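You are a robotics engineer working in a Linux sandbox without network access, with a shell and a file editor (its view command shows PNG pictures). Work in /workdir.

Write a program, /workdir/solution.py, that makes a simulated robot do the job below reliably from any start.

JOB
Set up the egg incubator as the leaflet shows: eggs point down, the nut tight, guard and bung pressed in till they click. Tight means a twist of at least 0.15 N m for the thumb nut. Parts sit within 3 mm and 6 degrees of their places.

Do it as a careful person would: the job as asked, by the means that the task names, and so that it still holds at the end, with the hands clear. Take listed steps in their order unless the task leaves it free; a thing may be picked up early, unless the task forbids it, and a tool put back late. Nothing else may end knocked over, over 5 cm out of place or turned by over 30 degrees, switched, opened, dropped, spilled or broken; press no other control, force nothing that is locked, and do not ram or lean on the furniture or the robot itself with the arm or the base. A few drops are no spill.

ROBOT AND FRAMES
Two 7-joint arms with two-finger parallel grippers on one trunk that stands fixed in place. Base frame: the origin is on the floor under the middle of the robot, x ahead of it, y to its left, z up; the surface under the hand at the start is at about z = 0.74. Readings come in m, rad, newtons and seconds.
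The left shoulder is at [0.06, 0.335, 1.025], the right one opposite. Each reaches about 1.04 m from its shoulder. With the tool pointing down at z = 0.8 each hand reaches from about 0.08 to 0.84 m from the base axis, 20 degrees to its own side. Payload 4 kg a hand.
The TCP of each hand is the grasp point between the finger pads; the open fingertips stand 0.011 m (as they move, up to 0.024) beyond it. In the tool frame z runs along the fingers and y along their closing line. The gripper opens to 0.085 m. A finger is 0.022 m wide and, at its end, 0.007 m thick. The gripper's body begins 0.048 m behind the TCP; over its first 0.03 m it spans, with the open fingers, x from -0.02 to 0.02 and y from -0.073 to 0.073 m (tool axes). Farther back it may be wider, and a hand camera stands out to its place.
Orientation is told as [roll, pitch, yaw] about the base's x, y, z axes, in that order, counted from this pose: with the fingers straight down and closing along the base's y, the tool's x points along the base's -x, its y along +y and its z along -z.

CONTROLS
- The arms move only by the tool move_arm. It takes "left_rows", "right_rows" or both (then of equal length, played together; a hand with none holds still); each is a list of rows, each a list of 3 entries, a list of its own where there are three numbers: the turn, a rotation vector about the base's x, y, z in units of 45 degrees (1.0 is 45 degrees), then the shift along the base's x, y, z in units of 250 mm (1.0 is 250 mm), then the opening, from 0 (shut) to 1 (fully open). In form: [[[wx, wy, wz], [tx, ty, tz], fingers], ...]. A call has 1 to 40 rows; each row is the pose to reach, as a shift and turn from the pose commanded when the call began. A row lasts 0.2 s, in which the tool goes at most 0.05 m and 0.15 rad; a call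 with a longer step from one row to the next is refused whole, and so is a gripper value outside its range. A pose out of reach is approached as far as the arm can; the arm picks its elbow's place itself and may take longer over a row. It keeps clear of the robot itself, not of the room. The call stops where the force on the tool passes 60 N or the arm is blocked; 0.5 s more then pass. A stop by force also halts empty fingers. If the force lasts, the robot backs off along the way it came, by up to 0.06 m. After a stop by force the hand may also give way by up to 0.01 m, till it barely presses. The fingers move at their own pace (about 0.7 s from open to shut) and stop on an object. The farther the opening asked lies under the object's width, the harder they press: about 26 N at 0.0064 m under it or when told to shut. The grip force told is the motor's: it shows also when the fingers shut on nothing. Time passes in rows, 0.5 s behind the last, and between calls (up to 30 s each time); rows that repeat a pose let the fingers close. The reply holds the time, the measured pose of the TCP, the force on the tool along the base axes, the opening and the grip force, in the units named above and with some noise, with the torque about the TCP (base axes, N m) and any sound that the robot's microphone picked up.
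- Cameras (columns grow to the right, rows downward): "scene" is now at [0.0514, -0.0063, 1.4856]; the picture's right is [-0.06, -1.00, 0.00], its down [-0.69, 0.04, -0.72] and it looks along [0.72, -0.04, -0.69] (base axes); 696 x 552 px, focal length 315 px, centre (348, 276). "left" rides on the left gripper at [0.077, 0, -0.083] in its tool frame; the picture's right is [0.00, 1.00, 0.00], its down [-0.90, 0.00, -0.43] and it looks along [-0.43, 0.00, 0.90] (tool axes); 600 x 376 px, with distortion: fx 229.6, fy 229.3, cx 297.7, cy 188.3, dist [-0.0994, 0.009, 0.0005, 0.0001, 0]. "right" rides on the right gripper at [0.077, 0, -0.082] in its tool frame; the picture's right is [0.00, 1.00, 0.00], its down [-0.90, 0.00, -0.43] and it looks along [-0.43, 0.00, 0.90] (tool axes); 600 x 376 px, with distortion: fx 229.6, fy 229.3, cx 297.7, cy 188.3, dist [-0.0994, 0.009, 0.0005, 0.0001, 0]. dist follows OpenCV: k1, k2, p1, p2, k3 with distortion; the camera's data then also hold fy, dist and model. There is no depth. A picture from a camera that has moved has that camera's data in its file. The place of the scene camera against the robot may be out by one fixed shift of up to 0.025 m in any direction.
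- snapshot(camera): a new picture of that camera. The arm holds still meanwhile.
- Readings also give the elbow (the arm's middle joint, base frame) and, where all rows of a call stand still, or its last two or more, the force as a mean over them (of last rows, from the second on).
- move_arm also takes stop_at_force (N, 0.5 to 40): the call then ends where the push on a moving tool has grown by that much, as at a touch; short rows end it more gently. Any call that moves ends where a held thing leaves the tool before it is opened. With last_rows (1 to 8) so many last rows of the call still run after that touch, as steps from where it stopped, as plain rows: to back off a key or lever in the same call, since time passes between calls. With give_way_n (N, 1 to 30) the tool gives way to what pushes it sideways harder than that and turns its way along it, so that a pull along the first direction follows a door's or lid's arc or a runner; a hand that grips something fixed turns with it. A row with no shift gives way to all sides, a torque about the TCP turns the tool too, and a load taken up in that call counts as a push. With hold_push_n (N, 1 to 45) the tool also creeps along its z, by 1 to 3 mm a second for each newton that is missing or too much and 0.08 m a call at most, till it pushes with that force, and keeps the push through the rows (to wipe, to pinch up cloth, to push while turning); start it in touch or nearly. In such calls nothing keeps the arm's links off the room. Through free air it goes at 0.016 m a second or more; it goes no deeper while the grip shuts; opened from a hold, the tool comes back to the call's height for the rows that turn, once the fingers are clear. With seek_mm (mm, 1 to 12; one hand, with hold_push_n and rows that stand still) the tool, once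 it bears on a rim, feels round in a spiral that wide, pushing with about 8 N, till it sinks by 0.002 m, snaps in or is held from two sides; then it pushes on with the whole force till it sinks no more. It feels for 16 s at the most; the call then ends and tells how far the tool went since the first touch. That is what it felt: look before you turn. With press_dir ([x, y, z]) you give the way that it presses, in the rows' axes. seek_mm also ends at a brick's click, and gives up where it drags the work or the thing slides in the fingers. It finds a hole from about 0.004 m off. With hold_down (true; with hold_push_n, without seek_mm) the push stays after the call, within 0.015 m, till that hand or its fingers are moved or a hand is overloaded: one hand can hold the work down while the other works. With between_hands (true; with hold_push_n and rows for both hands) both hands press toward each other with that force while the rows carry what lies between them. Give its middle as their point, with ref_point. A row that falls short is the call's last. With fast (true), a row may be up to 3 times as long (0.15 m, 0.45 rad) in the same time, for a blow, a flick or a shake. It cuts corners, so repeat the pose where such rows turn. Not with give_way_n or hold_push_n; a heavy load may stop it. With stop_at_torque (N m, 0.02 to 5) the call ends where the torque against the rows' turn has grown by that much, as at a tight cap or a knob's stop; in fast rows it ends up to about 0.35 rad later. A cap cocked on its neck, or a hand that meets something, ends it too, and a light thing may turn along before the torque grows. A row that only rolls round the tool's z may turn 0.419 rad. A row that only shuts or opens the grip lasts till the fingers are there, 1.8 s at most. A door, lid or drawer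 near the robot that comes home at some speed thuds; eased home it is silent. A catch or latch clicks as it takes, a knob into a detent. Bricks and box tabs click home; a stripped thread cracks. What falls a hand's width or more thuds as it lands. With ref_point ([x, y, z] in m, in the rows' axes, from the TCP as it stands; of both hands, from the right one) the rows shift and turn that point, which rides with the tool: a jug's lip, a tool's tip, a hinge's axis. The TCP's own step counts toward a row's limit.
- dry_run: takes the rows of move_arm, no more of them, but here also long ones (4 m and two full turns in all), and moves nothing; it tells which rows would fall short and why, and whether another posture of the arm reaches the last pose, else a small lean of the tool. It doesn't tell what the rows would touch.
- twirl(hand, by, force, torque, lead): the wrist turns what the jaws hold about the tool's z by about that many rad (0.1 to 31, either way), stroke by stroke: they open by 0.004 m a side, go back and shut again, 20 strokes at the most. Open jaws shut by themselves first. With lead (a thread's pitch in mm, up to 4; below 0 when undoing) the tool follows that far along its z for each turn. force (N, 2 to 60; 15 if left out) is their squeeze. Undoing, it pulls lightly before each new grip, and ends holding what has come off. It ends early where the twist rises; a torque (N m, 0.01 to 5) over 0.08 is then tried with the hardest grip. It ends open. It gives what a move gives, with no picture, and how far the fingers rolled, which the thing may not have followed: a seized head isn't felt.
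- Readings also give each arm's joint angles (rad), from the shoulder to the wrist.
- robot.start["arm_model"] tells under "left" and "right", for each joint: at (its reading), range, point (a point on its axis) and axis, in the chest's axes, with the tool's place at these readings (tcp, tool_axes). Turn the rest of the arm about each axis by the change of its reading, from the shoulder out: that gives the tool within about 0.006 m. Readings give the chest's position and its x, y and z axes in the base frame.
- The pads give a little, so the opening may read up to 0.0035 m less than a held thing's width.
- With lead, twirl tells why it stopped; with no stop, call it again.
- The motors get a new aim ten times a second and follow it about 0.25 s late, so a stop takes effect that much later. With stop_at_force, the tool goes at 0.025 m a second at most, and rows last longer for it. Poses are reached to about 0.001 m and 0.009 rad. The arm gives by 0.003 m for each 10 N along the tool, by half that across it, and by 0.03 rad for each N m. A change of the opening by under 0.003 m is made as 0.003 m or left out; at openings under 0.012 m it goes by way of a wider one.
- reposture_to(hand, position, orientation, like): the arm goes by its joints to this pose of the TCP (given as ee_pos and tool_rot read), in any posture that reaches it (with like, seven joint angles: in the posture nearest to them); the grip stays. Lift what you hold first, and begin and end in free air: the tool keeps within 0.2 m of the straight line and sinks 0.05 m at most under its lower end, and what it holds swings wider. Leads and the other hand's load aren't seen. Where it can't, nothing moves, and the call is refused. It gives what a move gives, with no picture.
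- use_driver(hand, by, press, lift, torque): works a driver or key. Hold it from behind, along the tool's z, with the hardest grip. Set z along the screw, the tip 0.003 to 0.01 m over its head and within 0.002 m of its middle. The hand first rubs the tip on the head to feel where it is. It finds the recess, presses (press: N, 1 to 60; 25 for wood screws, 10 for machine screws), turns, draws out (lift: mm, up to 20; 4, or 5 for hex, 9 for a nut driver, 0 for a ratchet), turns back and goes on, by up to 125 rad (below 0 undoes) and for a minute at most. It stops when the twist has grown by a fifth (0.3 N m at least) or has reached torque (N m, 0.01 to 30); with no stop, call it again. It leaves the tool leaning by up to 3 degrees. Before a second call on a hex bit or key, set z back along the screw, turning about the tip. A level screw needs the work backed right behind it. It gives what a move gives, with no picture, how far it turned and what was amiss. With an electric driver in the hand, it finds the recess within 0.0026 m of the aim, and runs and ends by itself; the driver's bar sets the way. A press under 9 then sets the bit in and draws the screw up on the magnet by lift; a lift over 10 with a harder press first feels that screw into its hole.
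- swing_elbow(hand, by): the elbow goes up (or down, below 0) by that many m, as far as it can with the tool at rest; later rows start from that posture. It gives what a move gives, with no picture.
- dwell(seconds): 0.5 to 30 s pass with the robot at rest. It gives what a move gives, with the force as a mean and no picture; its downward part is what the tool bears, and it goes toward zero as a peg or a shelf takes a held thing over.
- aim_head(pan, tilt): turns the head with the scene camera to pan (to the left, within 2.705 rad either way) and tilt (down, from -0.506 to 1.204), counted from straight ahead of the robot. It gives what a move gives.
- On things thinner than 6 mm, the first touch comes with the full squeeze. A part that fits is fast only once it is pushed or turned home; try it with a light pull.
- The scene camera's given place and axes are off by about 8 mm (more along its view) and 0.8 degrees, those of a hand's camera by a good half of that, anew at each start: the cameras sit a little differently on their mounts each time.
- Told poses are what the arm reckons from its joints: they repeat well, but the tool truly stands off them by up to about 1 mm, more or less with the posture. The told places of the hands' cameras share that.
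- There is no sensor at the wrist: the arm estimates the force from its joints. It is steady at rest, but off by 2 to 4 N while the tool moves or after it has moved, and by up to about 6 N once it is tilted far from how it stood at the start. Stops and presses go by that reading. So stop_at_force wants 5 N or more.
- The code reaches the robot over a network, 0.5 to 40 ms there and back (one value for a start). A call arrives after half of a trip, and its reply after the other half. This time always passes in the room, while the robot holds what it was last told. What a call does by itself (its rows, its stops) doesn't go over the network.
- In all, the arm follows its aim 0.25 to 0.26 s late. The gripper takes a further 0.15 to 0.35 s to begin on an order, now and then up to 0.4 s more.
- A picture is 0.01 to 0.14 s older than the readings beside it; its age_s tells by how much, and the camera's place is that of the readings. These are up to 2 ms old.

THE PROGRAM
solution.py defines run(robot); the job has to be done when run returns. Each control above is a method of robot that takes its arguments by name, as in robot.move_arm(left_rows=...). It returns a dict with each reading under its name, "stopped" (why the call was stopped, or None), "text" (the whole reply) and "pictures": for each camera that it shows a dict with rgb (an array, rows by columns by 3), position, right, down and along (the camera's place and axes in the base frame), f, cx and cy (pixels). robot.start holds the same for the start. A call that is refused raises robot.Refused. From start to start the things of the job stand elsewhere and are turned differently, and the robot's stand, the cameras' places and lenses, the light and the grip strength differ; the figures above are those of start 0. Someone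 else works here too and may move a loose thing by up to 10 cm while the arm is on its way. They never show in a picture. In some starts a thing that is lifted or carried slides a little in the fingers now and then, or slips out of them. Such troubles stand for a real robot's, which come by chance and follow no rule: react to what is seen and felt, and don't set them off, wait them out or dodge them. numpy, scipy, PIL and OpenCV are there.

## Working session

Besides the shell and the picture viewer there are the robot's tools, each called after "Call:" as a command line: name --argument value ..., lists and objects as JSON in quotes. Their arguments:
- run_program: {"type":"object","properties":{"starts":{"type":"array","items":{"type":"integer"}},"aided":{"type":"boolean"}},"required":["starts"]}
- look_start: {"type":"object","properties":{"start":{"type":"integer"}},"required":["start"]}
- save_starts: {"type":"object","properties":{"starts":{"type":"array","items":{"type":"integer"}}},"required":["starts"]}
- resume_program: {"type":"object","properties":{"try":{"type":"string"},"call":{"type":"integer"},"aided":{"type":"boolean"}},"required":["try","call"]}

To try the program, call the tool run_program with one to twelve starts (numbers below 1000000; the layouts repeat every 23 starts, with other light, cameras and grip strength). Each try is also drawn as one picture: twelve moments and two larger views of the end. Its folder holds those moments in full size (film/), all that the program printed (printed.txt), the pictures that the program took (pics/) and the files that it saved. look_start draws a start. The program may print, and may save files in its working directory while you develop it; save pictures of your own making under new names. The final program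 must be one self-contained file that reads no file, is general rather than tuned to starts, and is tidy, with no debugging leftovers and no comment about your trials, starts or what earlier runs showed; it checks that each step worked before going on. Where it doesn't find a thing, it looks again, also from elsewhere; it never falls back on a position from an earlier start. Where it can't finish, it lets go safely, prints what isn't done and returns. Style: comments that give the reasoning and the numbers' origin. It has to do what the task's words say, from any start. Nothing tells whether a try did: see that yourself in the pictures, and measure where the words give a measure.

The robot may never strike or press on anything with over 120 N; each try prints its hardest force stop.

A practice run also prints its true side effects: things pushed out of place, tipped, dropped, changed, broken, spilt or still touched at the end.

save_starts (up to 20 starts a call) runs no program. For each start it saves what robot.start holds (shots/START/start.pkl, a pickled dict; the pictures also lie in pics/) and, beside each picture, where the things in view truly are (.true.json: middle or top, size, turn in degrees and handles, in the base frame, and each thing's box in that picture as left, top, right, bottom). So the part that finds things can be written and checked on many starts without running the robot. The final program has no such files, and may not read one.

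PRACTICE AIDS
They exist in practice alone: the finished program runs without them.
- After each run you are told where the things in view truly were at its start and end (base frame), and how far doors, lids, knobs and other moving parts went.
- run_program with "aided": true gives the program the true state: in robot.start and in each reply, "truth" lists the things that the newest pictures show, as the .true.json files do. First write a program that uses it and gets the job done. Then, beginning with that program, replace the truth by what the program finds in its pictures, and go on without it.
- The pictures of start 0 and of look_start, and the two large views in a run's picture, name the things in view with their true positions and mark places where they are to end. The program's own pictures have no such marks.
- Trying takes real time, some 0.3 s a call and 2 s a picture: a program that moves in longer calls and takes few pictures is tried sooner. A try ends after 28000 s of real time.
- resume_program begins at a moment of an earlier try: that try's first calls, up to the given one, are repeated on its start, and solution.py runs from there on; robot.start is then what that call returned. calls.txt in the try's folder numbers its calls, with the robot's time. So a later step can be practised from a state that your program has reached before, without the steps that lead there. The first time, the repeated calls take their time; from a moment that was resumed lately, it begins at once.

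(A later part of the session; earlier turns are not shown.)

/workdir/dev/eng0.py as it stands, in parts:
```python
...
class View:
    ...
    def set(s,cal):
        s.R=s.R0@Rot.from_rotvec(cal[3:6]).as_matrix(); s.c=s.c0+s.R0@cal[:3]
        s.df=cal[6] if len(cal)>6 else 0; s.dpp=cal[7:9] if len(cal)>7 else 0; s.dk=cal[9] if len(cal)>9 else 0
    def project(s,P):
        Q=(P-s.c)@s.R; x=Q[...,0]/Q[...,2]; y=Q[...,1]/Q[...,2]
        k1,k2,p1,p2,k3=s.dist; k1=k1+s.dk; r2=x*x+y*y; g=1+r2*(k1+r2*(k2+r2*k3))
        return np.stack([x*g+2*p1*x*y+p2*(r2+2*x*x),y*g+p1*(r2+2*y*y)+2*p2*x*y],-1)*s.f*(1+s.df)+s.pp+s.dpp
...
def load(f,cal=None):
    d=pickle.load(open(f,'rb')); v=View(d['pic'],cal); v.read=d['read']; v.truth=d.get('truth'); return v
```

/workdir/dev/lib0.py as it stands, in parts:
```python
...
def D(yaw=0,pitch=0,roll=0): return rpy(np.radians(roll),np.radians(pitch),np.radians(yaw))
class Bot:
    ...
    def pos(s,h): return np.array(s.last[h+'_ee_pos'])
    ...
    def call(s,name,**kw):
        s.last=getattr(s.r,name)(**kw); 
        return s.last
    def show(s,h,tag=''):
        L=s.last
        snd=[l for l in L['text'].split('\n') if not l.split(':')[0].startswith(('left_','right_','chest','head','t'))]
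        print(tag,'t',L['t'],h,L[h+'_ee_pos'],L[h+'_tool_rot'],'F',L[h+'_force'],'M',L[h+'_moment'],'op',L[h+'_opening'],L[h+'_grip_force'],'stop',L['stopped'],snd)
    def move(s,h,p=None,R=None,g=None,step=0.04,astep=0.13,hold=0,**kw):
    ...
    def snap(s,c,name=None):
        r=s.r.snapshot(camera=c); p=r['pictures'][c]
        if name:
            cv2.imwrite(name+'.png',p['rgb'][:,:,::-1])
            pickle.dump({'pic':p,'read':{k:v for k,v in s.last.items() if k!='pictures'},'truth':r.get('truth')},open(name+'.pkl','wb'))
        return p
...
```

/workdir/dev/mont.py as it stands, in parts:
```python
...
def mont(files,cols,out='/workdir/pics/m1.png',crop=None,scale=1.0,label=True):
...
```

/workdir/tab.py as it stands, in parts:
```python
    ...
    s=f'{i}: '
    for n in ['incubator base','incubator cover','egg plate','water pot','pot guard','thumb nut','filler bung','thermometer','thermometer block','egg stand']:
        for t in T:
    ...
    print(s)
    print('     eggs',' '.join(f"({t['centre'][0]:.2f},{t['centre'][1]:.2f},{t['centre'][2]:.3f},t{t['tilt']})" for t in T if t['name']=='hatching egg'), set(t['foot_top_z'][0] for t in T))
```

View /workdir/pics/m1.png

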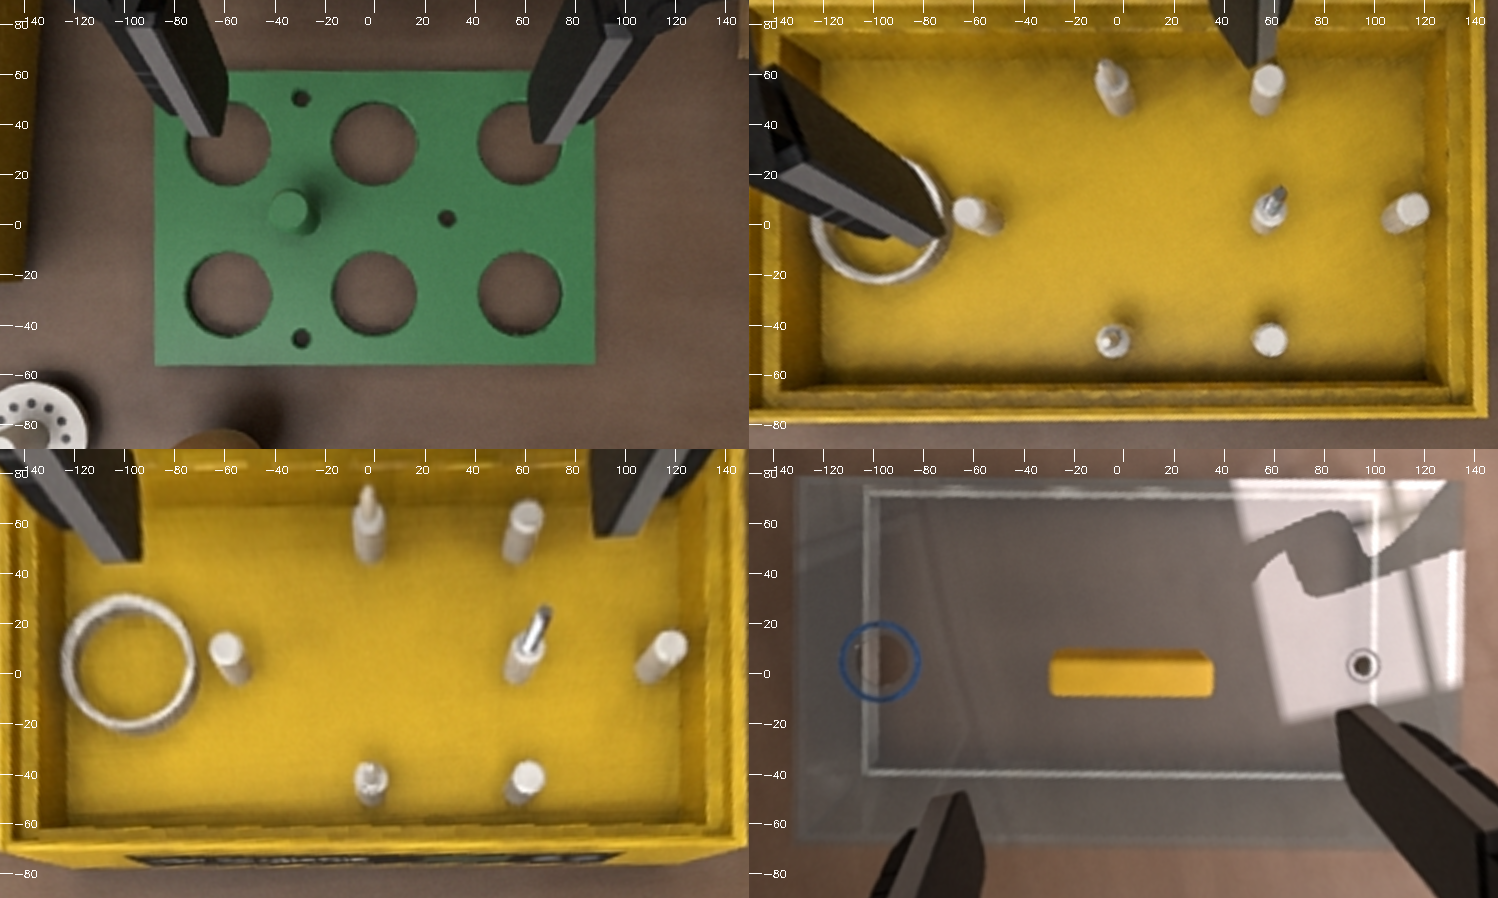

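```bash
cd /workdir; cat > dev/meas.py <<'E'
import sys; sys.path.insert(0,'/workdir/dev')
from eng0 import *
from scipy.optimize import least_squares
def circ(x,y,z,r,n=48):
    a=np.arange(n)*2*np.pi/n; return np.c_[x+r*np.cos(a),y+r*np.sin(a),np.full(n,z)]
def rect(a,b,z,x=0,y=0): return np.array([[x-a,y-b,z],[x+a,y-b,z],[x+a,y+b,z],[x-a,y+b,z]])
def cyl(x,y,z0,z1,r,r1=None): return np.vstack([circ(x,y,z0,r),circ(x,y,z1,r if r1 is None else r1)])
def place(P,x,y,yaw,z=0.74):
    c,s=np.cos(yaw),np.sin(yaw); return np.c_[x+c*P[:,0]-s*P[:,1],y+s*P[:,0]+c*P[:,1],z+P[:,2]]
FM=np.zeros((376,600),np.uint8)
cv2.fillPoly(FM,[np.array([[212,222],[228,222],[228,285],[205,325],[215,345],[385,345],[395,325],[365,285],[365,222],[398,222],[450,285],[490,285],[580,375],[20,375],[115,285],[150,285],[198,222]])],1)
def feat(v,name):
    I=v.img; R,G,B=I[...,0],I[...,1],I[...,2]
    return {'green':G-(R+B)/2,'yellow':G-B,'white':B,'blue':B-R,'lum':(R+G+B)/3,'dark':-(R+G+B)/3,'egg':R-B}[name]
def sample(v,shapes,step=3):
    """shapes: list of dict(kind,P,feat,sign,occ(list idx),vis)"""
    out=[]; hulls=[]
    for sh in shapes:
        Q=(sh['P']-v.c)@v.R
        if Q[:,2].min()<0.02: hulls.append(None); continue
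        hulls.append(cv2.convexHull((Q[:,:2]/Q[:,2:]).astype(np.float32),returnPoints=False)[:,0])
    polys=[]
    for k,sh in enumerate(shapes):
        if hulls[k] is None: polys.append(None); continue
        Q=(sh['P'][hulls[k]]-v.c)@v.R; polys.append((Q[:,:2]/Q[:,2:]*230).astype(np.float32))
    for k,sh in enumerate(shapes):
        if hulls[k] is None or sh['feat'] is None: continue
        i=hulls[k]; j=np.roll(i,-1); L=np.linalg.norm(np.roll(polys[k],-1,0)-polys[k],axis=1); cum=np.r_[0,np.cumsum(L)]
        s=np.arange(step/2,min(cum[-1],1e4),step); e=np.searchsorted(cum,s)-1; t=(s-cum[e])/L[e]
        i,j=i[e],j[e]; P=sh['P'][i]*(1-t)[:,None]+sh['P'][j]*t[:,None]
        uv=v.project(P); tg=v.project(P+(sh['P'][j]-sh['P'][i])*1e-3)-uv; tg/=np.linalg.norm(tg,axis=1)[:,None]
        n=np.c_[tg[:,1],-tg[:,0]]
        Q=(P-v.c)@v.R; q=Q[:,:2]/Q[:,2:]
        ok=(uv[:,0]>8)&(uv[:,0]<592)&(uv[:,1]>8)&(uv[:,1]<368)&(np.linalg.norm(q,axis=1)<1.6)
        ok[ok]&=FM[uv[ok,1].astype(int),uv[ok,0].astype(int)]==0
        for o in sh.get('occ',[]):
            if o!=k and polys[o] is not None: ok&=np.array([cv2.pointPolygonTest(polys[o],(float(a),float(b)),True)<-2 for a,b in q*230])
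        for o in sh.get('within',[]):
            ok&=np.array([cv2.pointPolygonTest(polys[o],(float(a),float(b)),True)>2 for a,b in q*230]) if polys[o] is not None else False
        if ok.any(): out.append((k,i[ok],j[ok],t[ok],uv[ok],n[ok]))
    return out
def measure(F,uv,n,w,sign):
    s=np.arange(-w-1,w+1.01,0.25); tg=np.c_[-n[:,1],n[:,0]]
    pr=0
    for o in(-1,0,1):
        p=uv[:,None]+n[:,None]*s[None,:,None]+o*tg[:,None]
        pr=pr+map_coordinates(F,[p[...,1],p[...,0]],order=1,mode='nearest')/3
    from scipy.ndimage import gaussian_filter1d
    g=-gaussian_filter1d(pr,2.5,axis=1,order=1,mode='nearest')*4
    g=np.abs(g) if sign==0 else g*sign
    k=np.argmax((g*np.exp(-.5*(s/w)**2))[:,4:-4],1)+4; r=np.arange(len(k))
    for _ in range(3): k=np.clip(k+(g[r,k+1]>g[r,k]).astype(int)-(g[r,k-1]>g[r,k]),2,len(s)-3)
    a,b,c=g[r,k-1],g[r,k],g[r,k+1]; d=s[k]+0.25*np.clip(0.5*(a-c)/np.minimum(a-2*b+c,-1e-6),-1,1)
    return d,b
def fit(views,model,par,free,widths=(8,5,3,2,2),verbose=True,minc=2):
    par=dict(par); cal=lambda p:np.array([p.get('c%d'%i,0) for i in range(10)])*np.array([1e-3]*3+[1e-3]*3+[1e-3,1,1,1e-3])
    for k in free: par.setdefault(k,0.)
    for w in widths:
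        obs=[]; sh=model(par)
        for v in views:
            v.set(cal(par))
            for k,i,j,t,uv,n in sample(v,sh):
                d,g=measure(feat(v,sh[k]['feat']),uv,n,w,sh[k].get('sign',1)); ok=g>max(minc,0.3*np.median(g))
                obs.append((v,k,i[ok],j[ok],t[ok],(uv+n*d[:,None])[ok],n[ok]))
        def res(x,split=False):
            p=dict(par); p.update(zip(free,x)); sh=model(p); out=[]
            for v in views: v.set(cal(p))
            for v,k,i,j,t,uv,n in obs:
                P=sh[k]['P']; out.append(((v.project(P[i]*(1-t)[:,None]+P[j]*t[:,None])-uv)*n).sum(1)+p.get('b_'+sh[k]['feat'],0))
            return out if split else np.concatenate(out+[(x-x0)*0.02])
        x0=np.array([par[k] for k in free],float)
        r=least_squares(res,x0,loss='soft_l1' if w>3 else 'cauchy',f_scale=0.3*max(1,w/2),max_nfev=12,diff_step=None); par.update(zip(free,r.x))
    rs=res(r.x,True)
    if verbose:
        print(' '.join(f'{k}={par[k]:.2f}' for k in free)); print('med abs',np.median(np.abs(np.concatenate(rs))), 'per view',[round(float(np.median(np.abs(np.concatenate([a for a,o in zip(rs,obs) if o[0] is v]+[[0]])))),2) for v in views])
    for v in views: v.set(cal(par))
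    return par
def draw(v,shapes,sc=3,crop=None):
    im=cv2.resize(v.rgb[:,:,::-1],None,fx=sc,fy=sc,interpolation=cv2.INTER_CUBIC)
    for k,i,j,t,uv,n in sample(v,shapes,2):
        for p in (uv+.5)*sc-.5: cv2.circle(im,(int(p[0]*16),int(p[1]*16)),8,(255,0,255),-1,cv2.LINE_AA,4)
    return im if crop is None else im[crop[1]*sc:crop[3]*sc,crop[0]*sc:crop[2]*sc]
def fin(sh,p,n):
    for s in sh: s['P']=place(s['P']*1e-3,p[n+'x']*1e-3,p[n+'y']*1e-3,np.radians(p[n+'a']),0.74+p.get('z0',0)*1e-3)
    return sh
def plate(p):
    t=p['pt']; sh=[dict(P=cyl(-p['phx'],0,t,34,p['phr']),feat=None)]
    sh.append(dict(P=rect(p['pa_'],p['pb_'],t),feat='green',occ=[0]))
    for x in(-1,0,1):
        for y in(-1,1): sh.append(dict(P=circ(x*p['ppx'],y*p['ppy'],t,p['pr']),feat='green',sign=-1,occ=[0]))
    for x,y in[(p['psx'],0),(-p['pqx'],p['pqy']),(-p['pqx'],-p['pqy'])]: sh.append(dict(P=circ(x,y,t,p['psr'] if y==0 else p['pqr']),feat='green',sign=-1,occ=[0]))
    return fin(sh,p,'p')
def base(p):
    sh=[dict(P=np.vstack([rect(p['ba_'],p['bb_'],0),rect(p['ba_'],p['bb_'],p['bh'])]),feat='yellow'),dict(P=rect(134,74,p['bh']),feat=None),dict(P=rect(130,70,p['bh']-6),feat=None)]
    f=p['bf']; h=p['bp']; r=p['bpr']
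    for x,y in[(p['b1'],0),(p['b2'],0),(p['b3'],0),(p['b3'],p['b5']),(p['b3'],-p['b5']),(p['b4'],p['b6']),(p['b4'],-p['b6'])]: sh.append(dict(P=cyl(x,y,f,h,r),feat='white'))
    sh.append(dict(P=cyl(p['brx'],0,f,p['brh'],p['brr']),feat='white'))
    sh.append(dict(P=cyl(p['b3'],0,h,64,3),feat=None))
    for y in(1,-1): sh.append(dict(P=cyl(p['b4'],y*p['b6'],h,p['bpin'],p['bpinr'],p['bpinr1']),feat='white'))
    for s in sh[3:]: s['occ']=list(range(3,len(sh))); s['within']=[1,2]
    sh.append(dict(P=circ(p['brx'],0,p['brh'],p['bri']),feat='white',sign=-1,occ=[3],within=[1,2]))
    return fin(sh,p,'b')
E
cat > dev/m1.py <<'E'
from meas import *; from mont import mont
d='/workdir/runs/005_start0/'
par=dict(px=542,py=-242,pa=-89,pt=4,phx=31,phr=8,pa_=93,pb_=62,ppx=61,ppy=31,pr=18,psx=31,pqx=31,pqy=50,psr=3.5,pqr=3.5,c2=-7,c1=0)
V=[load(d+'plate%d.pkl'%i) for i in (0,1,2,3,4)]
C=['c%d'%i for i in range(6)]
par=fit(V,plate,par,C+['px','py','pa'],widths=(12,8,6,4))
par=fit(V,plate,par,C+['px','py','pa','pt','pa_','pb_','ppx','ppy','pr','psx','pqx','pqy','psr','pqr'],widths=(3,2,2))
fit(V,plate,par,C+['c6','c7','c8','c9','px','py','pa','pt','pa_','pb_','ppx','ppy','pr','psx','pqx','pqy','psr','pqr'],widths=(2,2))
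par.update(bx=599,by=43,ba=-93,ba_=140,bb_=80,bh=42,bf=4,bp=22,bpr=6.5,b1=-59,b2=117,b3=61,b4=-1,b5=50,b6=50,brx=-101,brh=12,brr=28,bri=24,bpin=36,bpinr=3,bpinr1=2)
VB=[load(d+'base%d.pkl'%i) for i in range(10)]
G=['bx','by','ba','ba_','bb_','bh','bf','bp','bpr','b1','b2','b3','b4','b5','b6','brx','brh','brr','bri','bpin','bpinr','bpinr1']
par=fit(VB,base,par,G,widths=(8,6,4,3,2))
par=fit(VB,base,par,G+C,widths=(2,2))
mont([draw(VB[i],base(par),2,(60,30,540,330)) for i in (0,4,7,9)],2)
pickle.dump(par,open('/workdir/dev/par.pkl','wb'))
E
cd dev; time python3 m1.py
```

```text
c0=0.09 c1=-0.22 c2=-10.11 c3=6.08 c4=-0.76 c5=-8.94 px=543.32 py=-241.90 pa=-88.40
med abs 0.48668222374554265 per view [0.29, 0.41, 0.5, 0.73, 0.66]
c0=0.69 c1=-0.47 c2=-12.74 c3=4.23 c4=-4.12 c5=0.03 px=543.39 py=-242.00 pa=-88.93 pt=4.51 pa_=93.88 pb_=62.68 ppx=62.24 ppy=32.15 pr=17.94 psx=31.11 pqx=31.22 pqy=51.26 psr=3.39 pqr=3.29
med abs 0.21555023760064426 per view [0.17, 0.25, 0.18, 0.21, 0.36]
c0=1.04 c1=-0.70 c2=-11.67 c3=1.36 c4=0.66 c5=0.66 c6=9.20 c7=1.64 c8=0.36 c9=2.40 px=543.39 py=-242.01 pa=-88.97 pt=4.45 pa_=92.48 pb_=61.76 ppx=61.33 ppy=31.70 pr=17.67 psx=30.70 pqx=30.71 pqy=50.52 psr=3.32 pqr=3.25
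med abs 0.20669108994352509 per view [0.16, 0.23, 0.18, 0.21, 0.34]
bx=600.57 by=43.41 ba=-92.72 ba_=141.05 bb_=80.58 bh=49.44 bf=23.55 bp=40.00 bpr=6.35 b1=-57.49 b2=117.55 b3=61.32 b4=-1.00 b5=51.28 b6=51.30 brx=-100.65 brh=29.07 brr=27.52 bri=23.53 bpin=37.83 bpinr=4.61 bpinr1=6.53
med abs 0.26738423281134105 per view [0.29, 0.2, 0.24, 0.18, 0.12, 0.19, 0.2, 0.58, 0.51, 0.38]
bx=600.62 by=43.39 ba=-92.73 ba_=139.87 bb_=80.00 bh=49.84 bf=23.29 bp=40.23 bpr=6.30 b1=-57.28 b2=116.82 b3=60.82 b4=-1.15 b5=51.03 b6=51.10 brx=-99.92 brh=29.27 brr=27.35 bri=23.29 bpin=37.83 bpinr=4.61 bpinr1=6.53 c0=0.91 c1=-1.53 c2=-11.48 c3=-1.83 c4=-5.38 c5=-0.48
med abs 0.17911884153044755 per view [0.27, 0.15, 0.14, 0.14, 0.18, 0.17, 0.13, 0.39, 0.21, 0.22]
real	0m15.136s
user	0m22.175s
sys	0m0.927s
```

View /workdir/pics/m1.png

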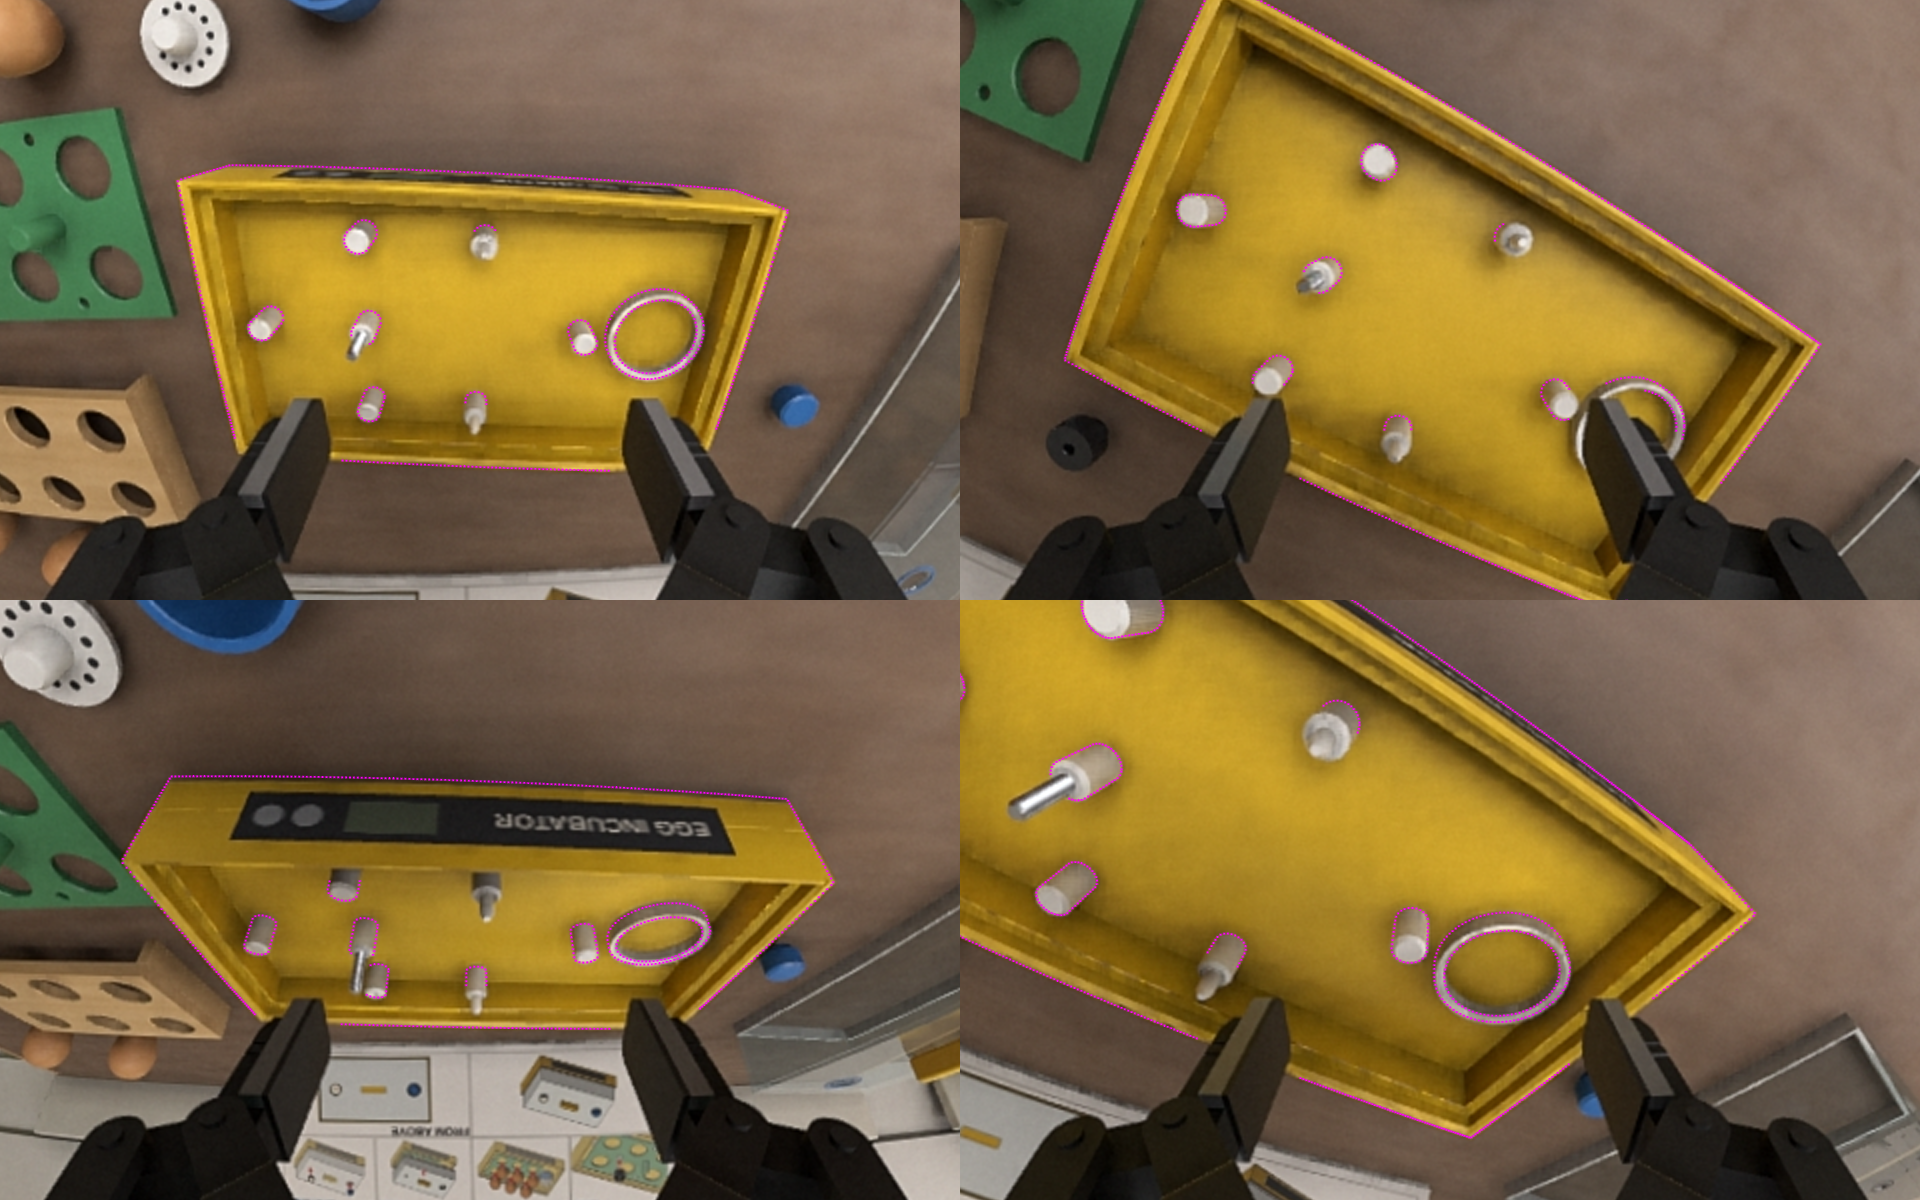

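```bash
cd /workdir/dev; cat > m2.py <<'E'
from meas import *; from mont import mont
d='/workdir/runs/005_start0/'
par=pickle.load(open('par.pkl','rb'))
par.update(bpin=52,bpinr=3,bpinr1=2)
C=['c%d'%i for i in range(6)]
def both(p):
    a=base(p); b=plate(p)
    for s in b:
        s['occ']=[o+len(a) for o in s.get('occ',[])]+[0]
    return a+b
V=[load(d+'plate%d.pkl'%i) for i in (0,1,2,3,4)]+[load(d+'base%d.pkl'%i) for i in range(10) if i!=3]
G=['bx','by','ba','bh','bf','bp','bpr','b1','b2','b3','b4','b5','b6','brx','brh','brr','bri','bpin','bpinr','bpinr1','px','py','pa','pt','ppx','ppy','pr','psx','pqx','pqy','psr','pqr','b_green','b_yellow']
par.update(ba_=140,bb_=80,pa_=93,pb_=62)
par=fit(V,both,par,G+C,widths=(3,2))
par=fit(V,both,par,G+C+['c6','c7','c8','c9','z0'],widths=(2,2))
pickle.dump(par,open('/workdir/dev/par2.pkl','wb'))
E
time python3 m2.py
```

```text
bx=600.52 by=43.42 ba=-92.83 bh=49.67 bf=23.11 bp=39.87 bpr=6.34 b1=-57.22 b2=116.88 b3=60.87 b4=-1.12 b5=51.02 b6=51.06 brx=-99.94 brh=29.02 brr=27.35 bri=23.28 bpin=52.05 bpinr=5.25 bpinr1=1.83 px=543.40 py=-242.06 pa=-89.07 pt=4.55 ppx=61.96 ppy=31.95 pr=17.67 psx=30.91 pqx=31.13 pqy=50.94 psr=3.27 pqr=3.21 b_green=0.23 b_yellow=-0.15 c0=1.06 c1=-1.61 c2=-11.25 c3=-1.22 c4=-6.19 c5=1.38
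med abs 0.2329231921590395 per view [0.22, 0.28, 0.23, 0.23, 0.41, 0.25, 0.22, 0.19, 0.17, 0.22, 0.15, 0.28, 0.31, 0.2]
bx=600.57 by=43.35 ba=-92.81 bh=46.62 bf=20.21 bp=36.95 bpr=6.36 b1=-57.32 b2=116.96 b3=60.90 b4=-1.12 b5=51.05 b6=51.07 brx=-100.04 brh=26.15 brr=27.35 bri=23.28 bpin=49.20 bpinr=5.52 bpinr1=1.79 px=543.41 py=-242.09 pa=-89.02 pt=1.73 ppx=61.99 ppy=31.96 pr=17.67 psx=30.92 pqx=31.17 pqy=50.96 psr=3.25 pqr=3.20 b_green=0.25 b_yellow=0.04 c0=0.56 c1=-1.72 c2=-11.44 c3=-2.21 c4=-8.33 c5=1.23 c6=-0.05 c7=-1.12 c8=0.04 c9=-0.07 z0=2.99
med abs 0.2072192301302545 per view [0.21, 0.26, 0.19, 0.24, 0.28, 0.21, 0.19, 0.13, 0.17, 0.2, 0.12, 0.18, 0.34, 0.21]
real	0m17.827s
user	0m21.017s
sys	0m0.311s
```

```bash
cd /workdir/dev; cat > m3.py <<'E'
from meas import *; from mont import mont
d='/workdir/runs/005_start0/'
par=dict(c0=1.06,c1=-1.61,c2=-11.25,c3=-1.22,c4=-6.19,c5=1.38)
def pot(p): return fin([dict(P=cyl(0,0,0,p['oh'],p['or']),feat='blue'),dict(P=circ(0,0,p['oh'],p['ori']),feat='lum',sign=-1)],p,'o')
def guard(p):
    sh=[dict(P=cyl(0,0,p['g0'],p['g1'],p['gr']),feat='white',occ=[1]),dict(P=cyl(0,0,p['g1'],p['gh'],p['gk']),feat='white',occ=[0]),dict(P=circ(0,0,p['gh'],p['gk']),feat='white',within=[0])]
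    for a in np.arange(12)*np.pi/6: sh.append(dict(P=circ(p['ghr']*np.cos(a),p['ghr']*np.sin(a),p['g1'],p['ghs']),feat='white',sign=-1,occ=[1]))
    return fin(sh,p,'g')
def nut(p): return fin([dict(P=cyl(0,0,p['n0'],p['nh'],p['nr']),feat='dark'),dict(P=circ(0,0,p['nh'],p['nb']),feat='dark')],p,'n')
def eggP(p):
    t=np.linspace(0.05,np.pi-0.05,40); z=p['eh']/2*(1-np.cos(t))+p['e0']; r=p['er']*np.sin(t)*(1-p['ek']*np.cos(t)+p['ek2']*np.cos(t)**2)
    return np.vstack([circ(0,0,a,b) for a,b in zip(z,r)])
def egg(p): return fin([dict(P=eggP(p),feat='egg')],p,'e')
def therm(p):
    sw=lambda P: P[:,[2,1,0]]+[0,0,15]
    return fin([dict(P=sw(cyl(0,0,-p['th'],0,p['tr'])),feat='lum',sign=0,occ=[1]),dict(P=sw(cyl(0,0,0,p['tl'],p['ts'])),feat='lum',occ=[0])],p,'t')
par.update(ox=423.5,oy=-21,oa=0,oh=36,ori=19,**{'or':23},gx=449.5,gy=-101,ga=0,g0=6,g1=9,gr=23,gh=25,gk=7,ghr=15,ghs=2,nx=741,ny=-105,na=0,n0=0,nh=22,nr=13,nb=3,ex=439,ey=-183,ea=0,eh=55,e0=0,er=21.5,ek=0.1,ek2=0,tx=518,ty=-543,ta=79,th=15,tr=15,tl=32,ts=2)
V=[load(d+'pot%d.pkl'%i) for i in range(5)]
ims=[]
def crop(v,sh,c,R=50):
    u=v.project(np.array(c)).astype(int); return draw(v,sh,4,(max(0,u[0]-R),max(0,u[1]-R),u[0]+R,u[1]+R))
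par=fit(V,pot,par,['ox','oy','oh','or','ori'],widths=(4,3,2,2)); ims+=[crop(V[i],pot(par),(0.423,-0.021,0.76)) for i in(0,4)]
par=fit(V,guard,par,['gx','gy','ga','g0','g1','gr','gh','gk','ghr','ghs'],widths=(3,2,2,2)); ims+=[crop(V[i],guard(par),(0.449,-0.101,0.755),35) for i in(1,3,4)]
par=fit(V,egg,par,['ex','ey','eh','e0','er','ek','ek2'],widths=(4,3,2,2)); ims+=[crop(V[i],egg(par),(0.439,-0.183,0.768)) for i in(4,)]
V=[load(d+n+'.pkl') for n in['nut0','nut1','base4','base2','base1']]
par=fit(V,nut,par,['nx','ny','n0','nh','nr','nb'],widths=(4,3,2,2)); ims+=[crop(V[i],nut(par),(0.741,-0.105,0.751),35) for i in(0,1)]
V=[load(d+'therm%d.pkl'%i) for i in range(4)]
par=fit(V,therm,par,['tx','ty','ta','th','tr','tl','ts'],widths=(5,3,2,2)); ims+=[crop(V[i],therm(par),(0.517,-0.535,0.755)) for i in(0,1)]
# left camera
VB=[load(d+n+'.pkl') for n in['cover0','cover3','cover4','bung0','bung1']]
pl=pickle.load(open('par2.pkl','rb')); pl.update({'c%d'%i:0 for i in range(10)}); pl.update(z0=0,bh=49.7,bf=23.2,bp=39.9,brh=29,bpin=52,bpinr=3,bx=599,by=43)
def cover(p):
    h=p['vh']
    sh=[dict(P=np.vstack([rect(p['vha'],p['vhb'],h),rect(p['vha'],p['vhb'],p['vhh'])]),feat='yellow'),dict(P=circ(p['vfx'],0,h,p['vfr']),feat='blue',occ=[0]),dict(P=circ(p['vfx'],0,h,p['vfi']),feat='blue',sign=-1,occ=[0]),
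        dict(P=circ(p['vtx'],0,h,p['vtr']),feat='dark',occ=[0]),dict(P=circ(p['vtx'],0,h,p['vti']),feat='dark',sign=-1,occ=[0]),dict(P=np.vstack([rect(p['va_'],p['vb_'],h),rect(p['va_'],p['vb_'],0)]),feat='blue')]
    return fin(sh,p,'v')
def bung(p): return fin([dict(P=np.vstack([cyl(0,0,p['u0'],p['uh']-1,p['ur']),circ(0,0,p['uh'],p['ur']-1)]),feat='blue')],p,'u')
def allv(p):
    a=cover(p); b=base(p)
    for s in b:
        for k in('occ','within'): s[k]=[o+len(a) for o in s.get(k,[])]
    return a+b+bung(p)
pl.update(vx=698,vy=398,va=168,vh=70,vhh=88,vha=30,vhb=7,vfx=-100,vfr=16.5,vfi=14,vtx=95,vtr=7,vti=5.5,va_=135,vb_=75,ux=666,uy=259,ua=0,u0=8,uh=20,ur=13.5)
VB+=[load(d+n+'.pkl') for n in['cover1','cover2','cover5']]
C=['c%d'%i for i in range(6)]
pl=fit(VB,allv,pl,C+['vx','vy','va','ux','uy','bx','by','ba'],widths=(8,6,4,3))
pl=fit(VB,allv,pl,C+['vx','vy','va','ux','uy','bx','by','ba','vh','vhh','vha','vhb','vfx','vfr','vfi','vtx','vtr','vti','va_','vb_','u0','uh','ur'],widths=(4,3,2,2))
ims+=[crop(VB[i],allv(pl),(0.666,0.259,0.75),35) for i in(3,4)]
P=place(np.array([[-0.1,0,0.07],[0.095,0,0.07],[0,0,0.08]]),0.698,0.398,np.radians(168))
ims+=[crop(VB[6],allv(pl),c) for c in P]
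mont(ims,5)
E
time python3 m3.py
```

```text
ox=423.47 oy=-20.96 oh=34.89 or=22.96 ori=19.49
med abs 0.24371242499918683 per view [0.22, 0.18, 0.22, 0.29, 0.26]
gx=449.47 gy=-101.00 ga=-0.03 g0=7.76 g1=7.92 gr=23.13 gh=23.86 gk=6.69 ghr=14.50 ghs=1.67
med abs 0.13030487606674315 per view [0.13, 0.1, 0.13, 0.13, 0.19]
ex=439.09 ey=-182.82 eh=56.82 e0=-1.11 er=21.04 ek=0.15 ek2=0.05
med abs 0.15586038512517555 per view [0.13, 0.19, 0.14, 0.12, 0.24]
nx=741.35 ny=-105.16 n0=7.56 nh=20.55 nr=13.25 nb=3.17
med abs 0.15604703145061066 per view [0.2, 0.15, 0.14, 0.11, 0.17]
tx=516.29 ty=-545.39 ta=78.49 th=12.87 tr=14.74 tl=33.02 ts=1.51
med abs 0.2921742982350281 per view [0.17, 0.22, 0.31, 0.64]
c0=-3.89 c1=-0.21 c2=-0.85 c3=-13.26 c4=3.58 c5=4.11 vx=698.27 vy=397.12 va=167.43 ux=666.15 uy=258.00 bx=598.69 by=40.00 ba=-92.97
med abs 0.5136126055547693 per view [0.31, 0.46, 0.65, 0.53, 0.74, 0.73, 0.35, 0.62]
c0=-2.99 c1=0.39 c2=0.93 c3=-7.91 c4=0.14 c5=2.00 vx=698.42 vy=397.11 va=167.44 ux=666.27 uy=258.26 bx=598.85 by=40.83 ba=-92.90 vh=67.70 vhh=87.69 vha=29.18 vhb=5.96 vfx=-100.16 vfr=17.02 vfi=13.40 vtx=95.22 vtr=7.31 vti=5.53 va_=135.17 vb_=74.88 u0=5.80 uh=19.39 ur=13.18
med abs 0.30230500437554714 per view [0.21, 0.25, 0.34, 0.27, 0.52, 0.32, 0.19, 0.44]
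real	0m11.534s
user	0m15.763s
sys	0m0.826s
```

View /workdir/pics/m1.png

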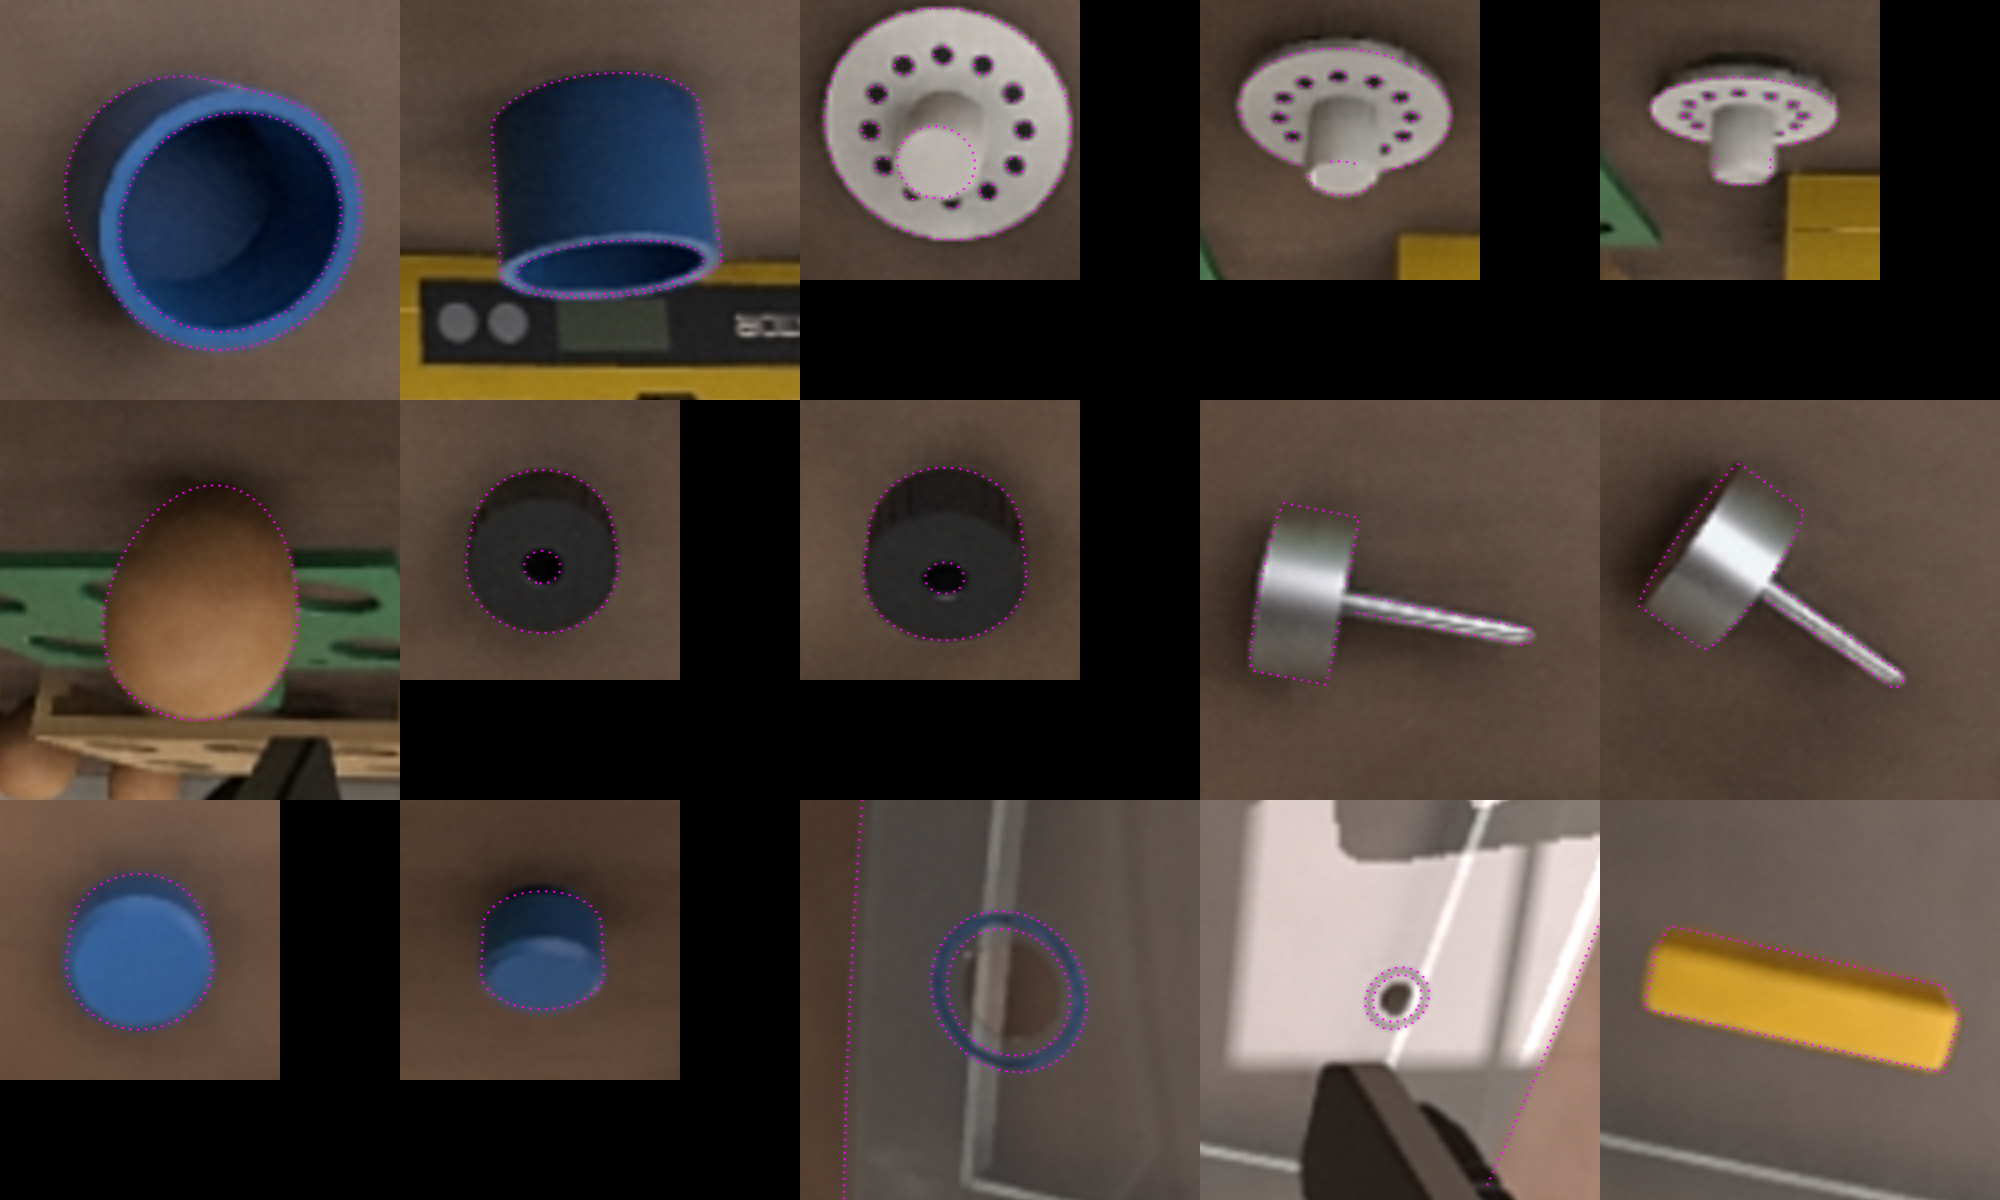

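```bash
cd /workdir
python3 - <<'E'
s=open('/workdir/dev/lib0.py').read()
s=s.replace("if not l.split(':')[0].startswith(('left_','right_','chest','head','t'))","if not l.startswith(('left_','right_','chest','head','t:','left joints','right joints'))")
s=s.replace("h,L[h+'_ee_pos'],L[h+'_tool_rot'],'F'","L[h+'_ee_pos'],'F'")
s+='''
    def tr(s,name):
        T=s.r.snapshot(camera='scene')['truth']; T=T['things'] if isinstance(T,dict) else T
        print('   truth',[(t['centre'],t['yaw'],t['tilt']) for t in T if t['name']==name])
def tip(w): return min(0.024,0.011+0.05715*(np.sqrt(1-((w/2-0.005)/0.05715)**2)-0.755))
def B(x,y,z):
    a=np.radians(-92.83); return np.array([0.60055+np.cos(a)*x-np.sin(a)*y,0.0434+np.sin(a)*x+np.cos(a)*y,0.74+z])
Z=np.array([0,0,1.])
def pick(b,h,p,w,R,name,under=0.006,extra=0.016,up=0.12):
    p=np.array(p)+Z*tip(w)
    b.move(h,p+Z*up,R,g=(w+extra)/0.085); b.move(h,p+Z*0.04,R,hold=2); b.snap(h,name+'_pre'); b.move(h,p,R,step=0.02,hold=2); b.show(h,name+' down')
    b.move(h,g=(w-under)/0.085); b.show(h,name+' grip'); b.snap(h,name+'_grip')
    b.move(h,p+Z*up,R,hold=3); b.show(h,name+' up'); b.snap(h,name+'_up')
def put(b,h,p,w,R,name,above=0.02,up=0.07,F=8):
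    p=np.array(p)+Z*tip(w)
    b.move(h,p+Z*up,R); b.move(h,p+Z*above,R,hold=2); b.move(h,p+Z*above,R,hold=2); b.show(h,name+' over'); b.snap(h,name+'_over')
    b.move(h,p-Z*0.004,R,step=0.002,stop_at_force=F); b.show(h,name+' put, want z %.4f'%p[2])
def rel(b,h,w,name,up=0.08):
    b.move(h,g=(w+0.008)/0.085); b.move(h,b.pos(h)+Z*up,hold=1); b.snap(h,name+'_after')
'''
open('/workdir/dev/lib0.py','w').write(s)
E
cat dev/lib0.py > solution.py; cat >> solution.py <<'E'
def run(robot):
    b=Bot(robot); h='right'
    b.move('left',[0.40,0.45,1.05],D(0))
    b.move(h,[0.42,-0.32,0.80],D(0),g=0,hold=3); b.move(h,[0.42,-0.32,0.755],step=0.002,stop_at_force=5); b.show(h,'table'); b.move(h,[0.42,-0.32,0.9])
    R=D(-92.83)
    pick(b,h,[0.4235,-0.021,0.754],0.046,D(-20),'pot')
    put(b,h,B(-0.1,0,0.0235+0.014),0.046,R,'pot'); rel(b,h,0.046,'pot'); b.tr('water pot')
    pick(b,h,[0.4495,-0.101,0.752],0.014,R,'guard')
    put(b,h,B(-0.1,0,0.0595-0.006+0.012),0.014,R,'guard')
    b.move(h,b.pos(h)-Z*0.008,step=0.001,stop_at_force=15); b.show(h,'guard more')
    rel(b,h,0.014,'guard',0.03); b.tr('pot guard')
    b.move(h,g=0); b.move(h,b.pos(h)-Z*0.03,step=0.002,stop_at_force=25); b.show(h,'guard press'); b.move(h,b.pos(h)+Z*0.1); b.tr('pot guard')
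    a=np.radians(-89.05)
    pick(b,h,[0.5434-0.031*np.cos(a),-0.24206-0.031*np.sin(a),0.75],0.016,D(-89.05+90),'plate')
    put(b,h,B(-0.001,0,0.04+0.01),0.016,D(-92.83+90),'plate',above=0.03); rel(b,h,0.016,'plate'); b.tr('egg plate')
    pick(b,h,[0.74135,-0.1052,0.749],0.026,D(0),'nut')
    put(b,h,B(0.061,0,0.064+0.009-0.004),0.026,D(0),'nut',above=0.015)
    b.tr('thumb nut')
    for i in range(3):
        b.call('twirl',hand=h,by=12,lead=1.0,torque=0.2); b.show(h,'twirl'); b.tr('thumb nut')
    b.snap(h,'nut_tw')
    b.move(h,b.pos(h)+Z*0.1)
    pick(b,h,[0.4391,-0.1828,0.74+0.022],0.043,D(-20),'egg',under=0.003)
    put(b,h,B(0.03,-0.032,0.0295+0.022),0.043,D(-2.83),'egg',F=5); rel(b,h,0.043,'egg'); b.tr('hatching egg')
E
```

```text
(no output)
```

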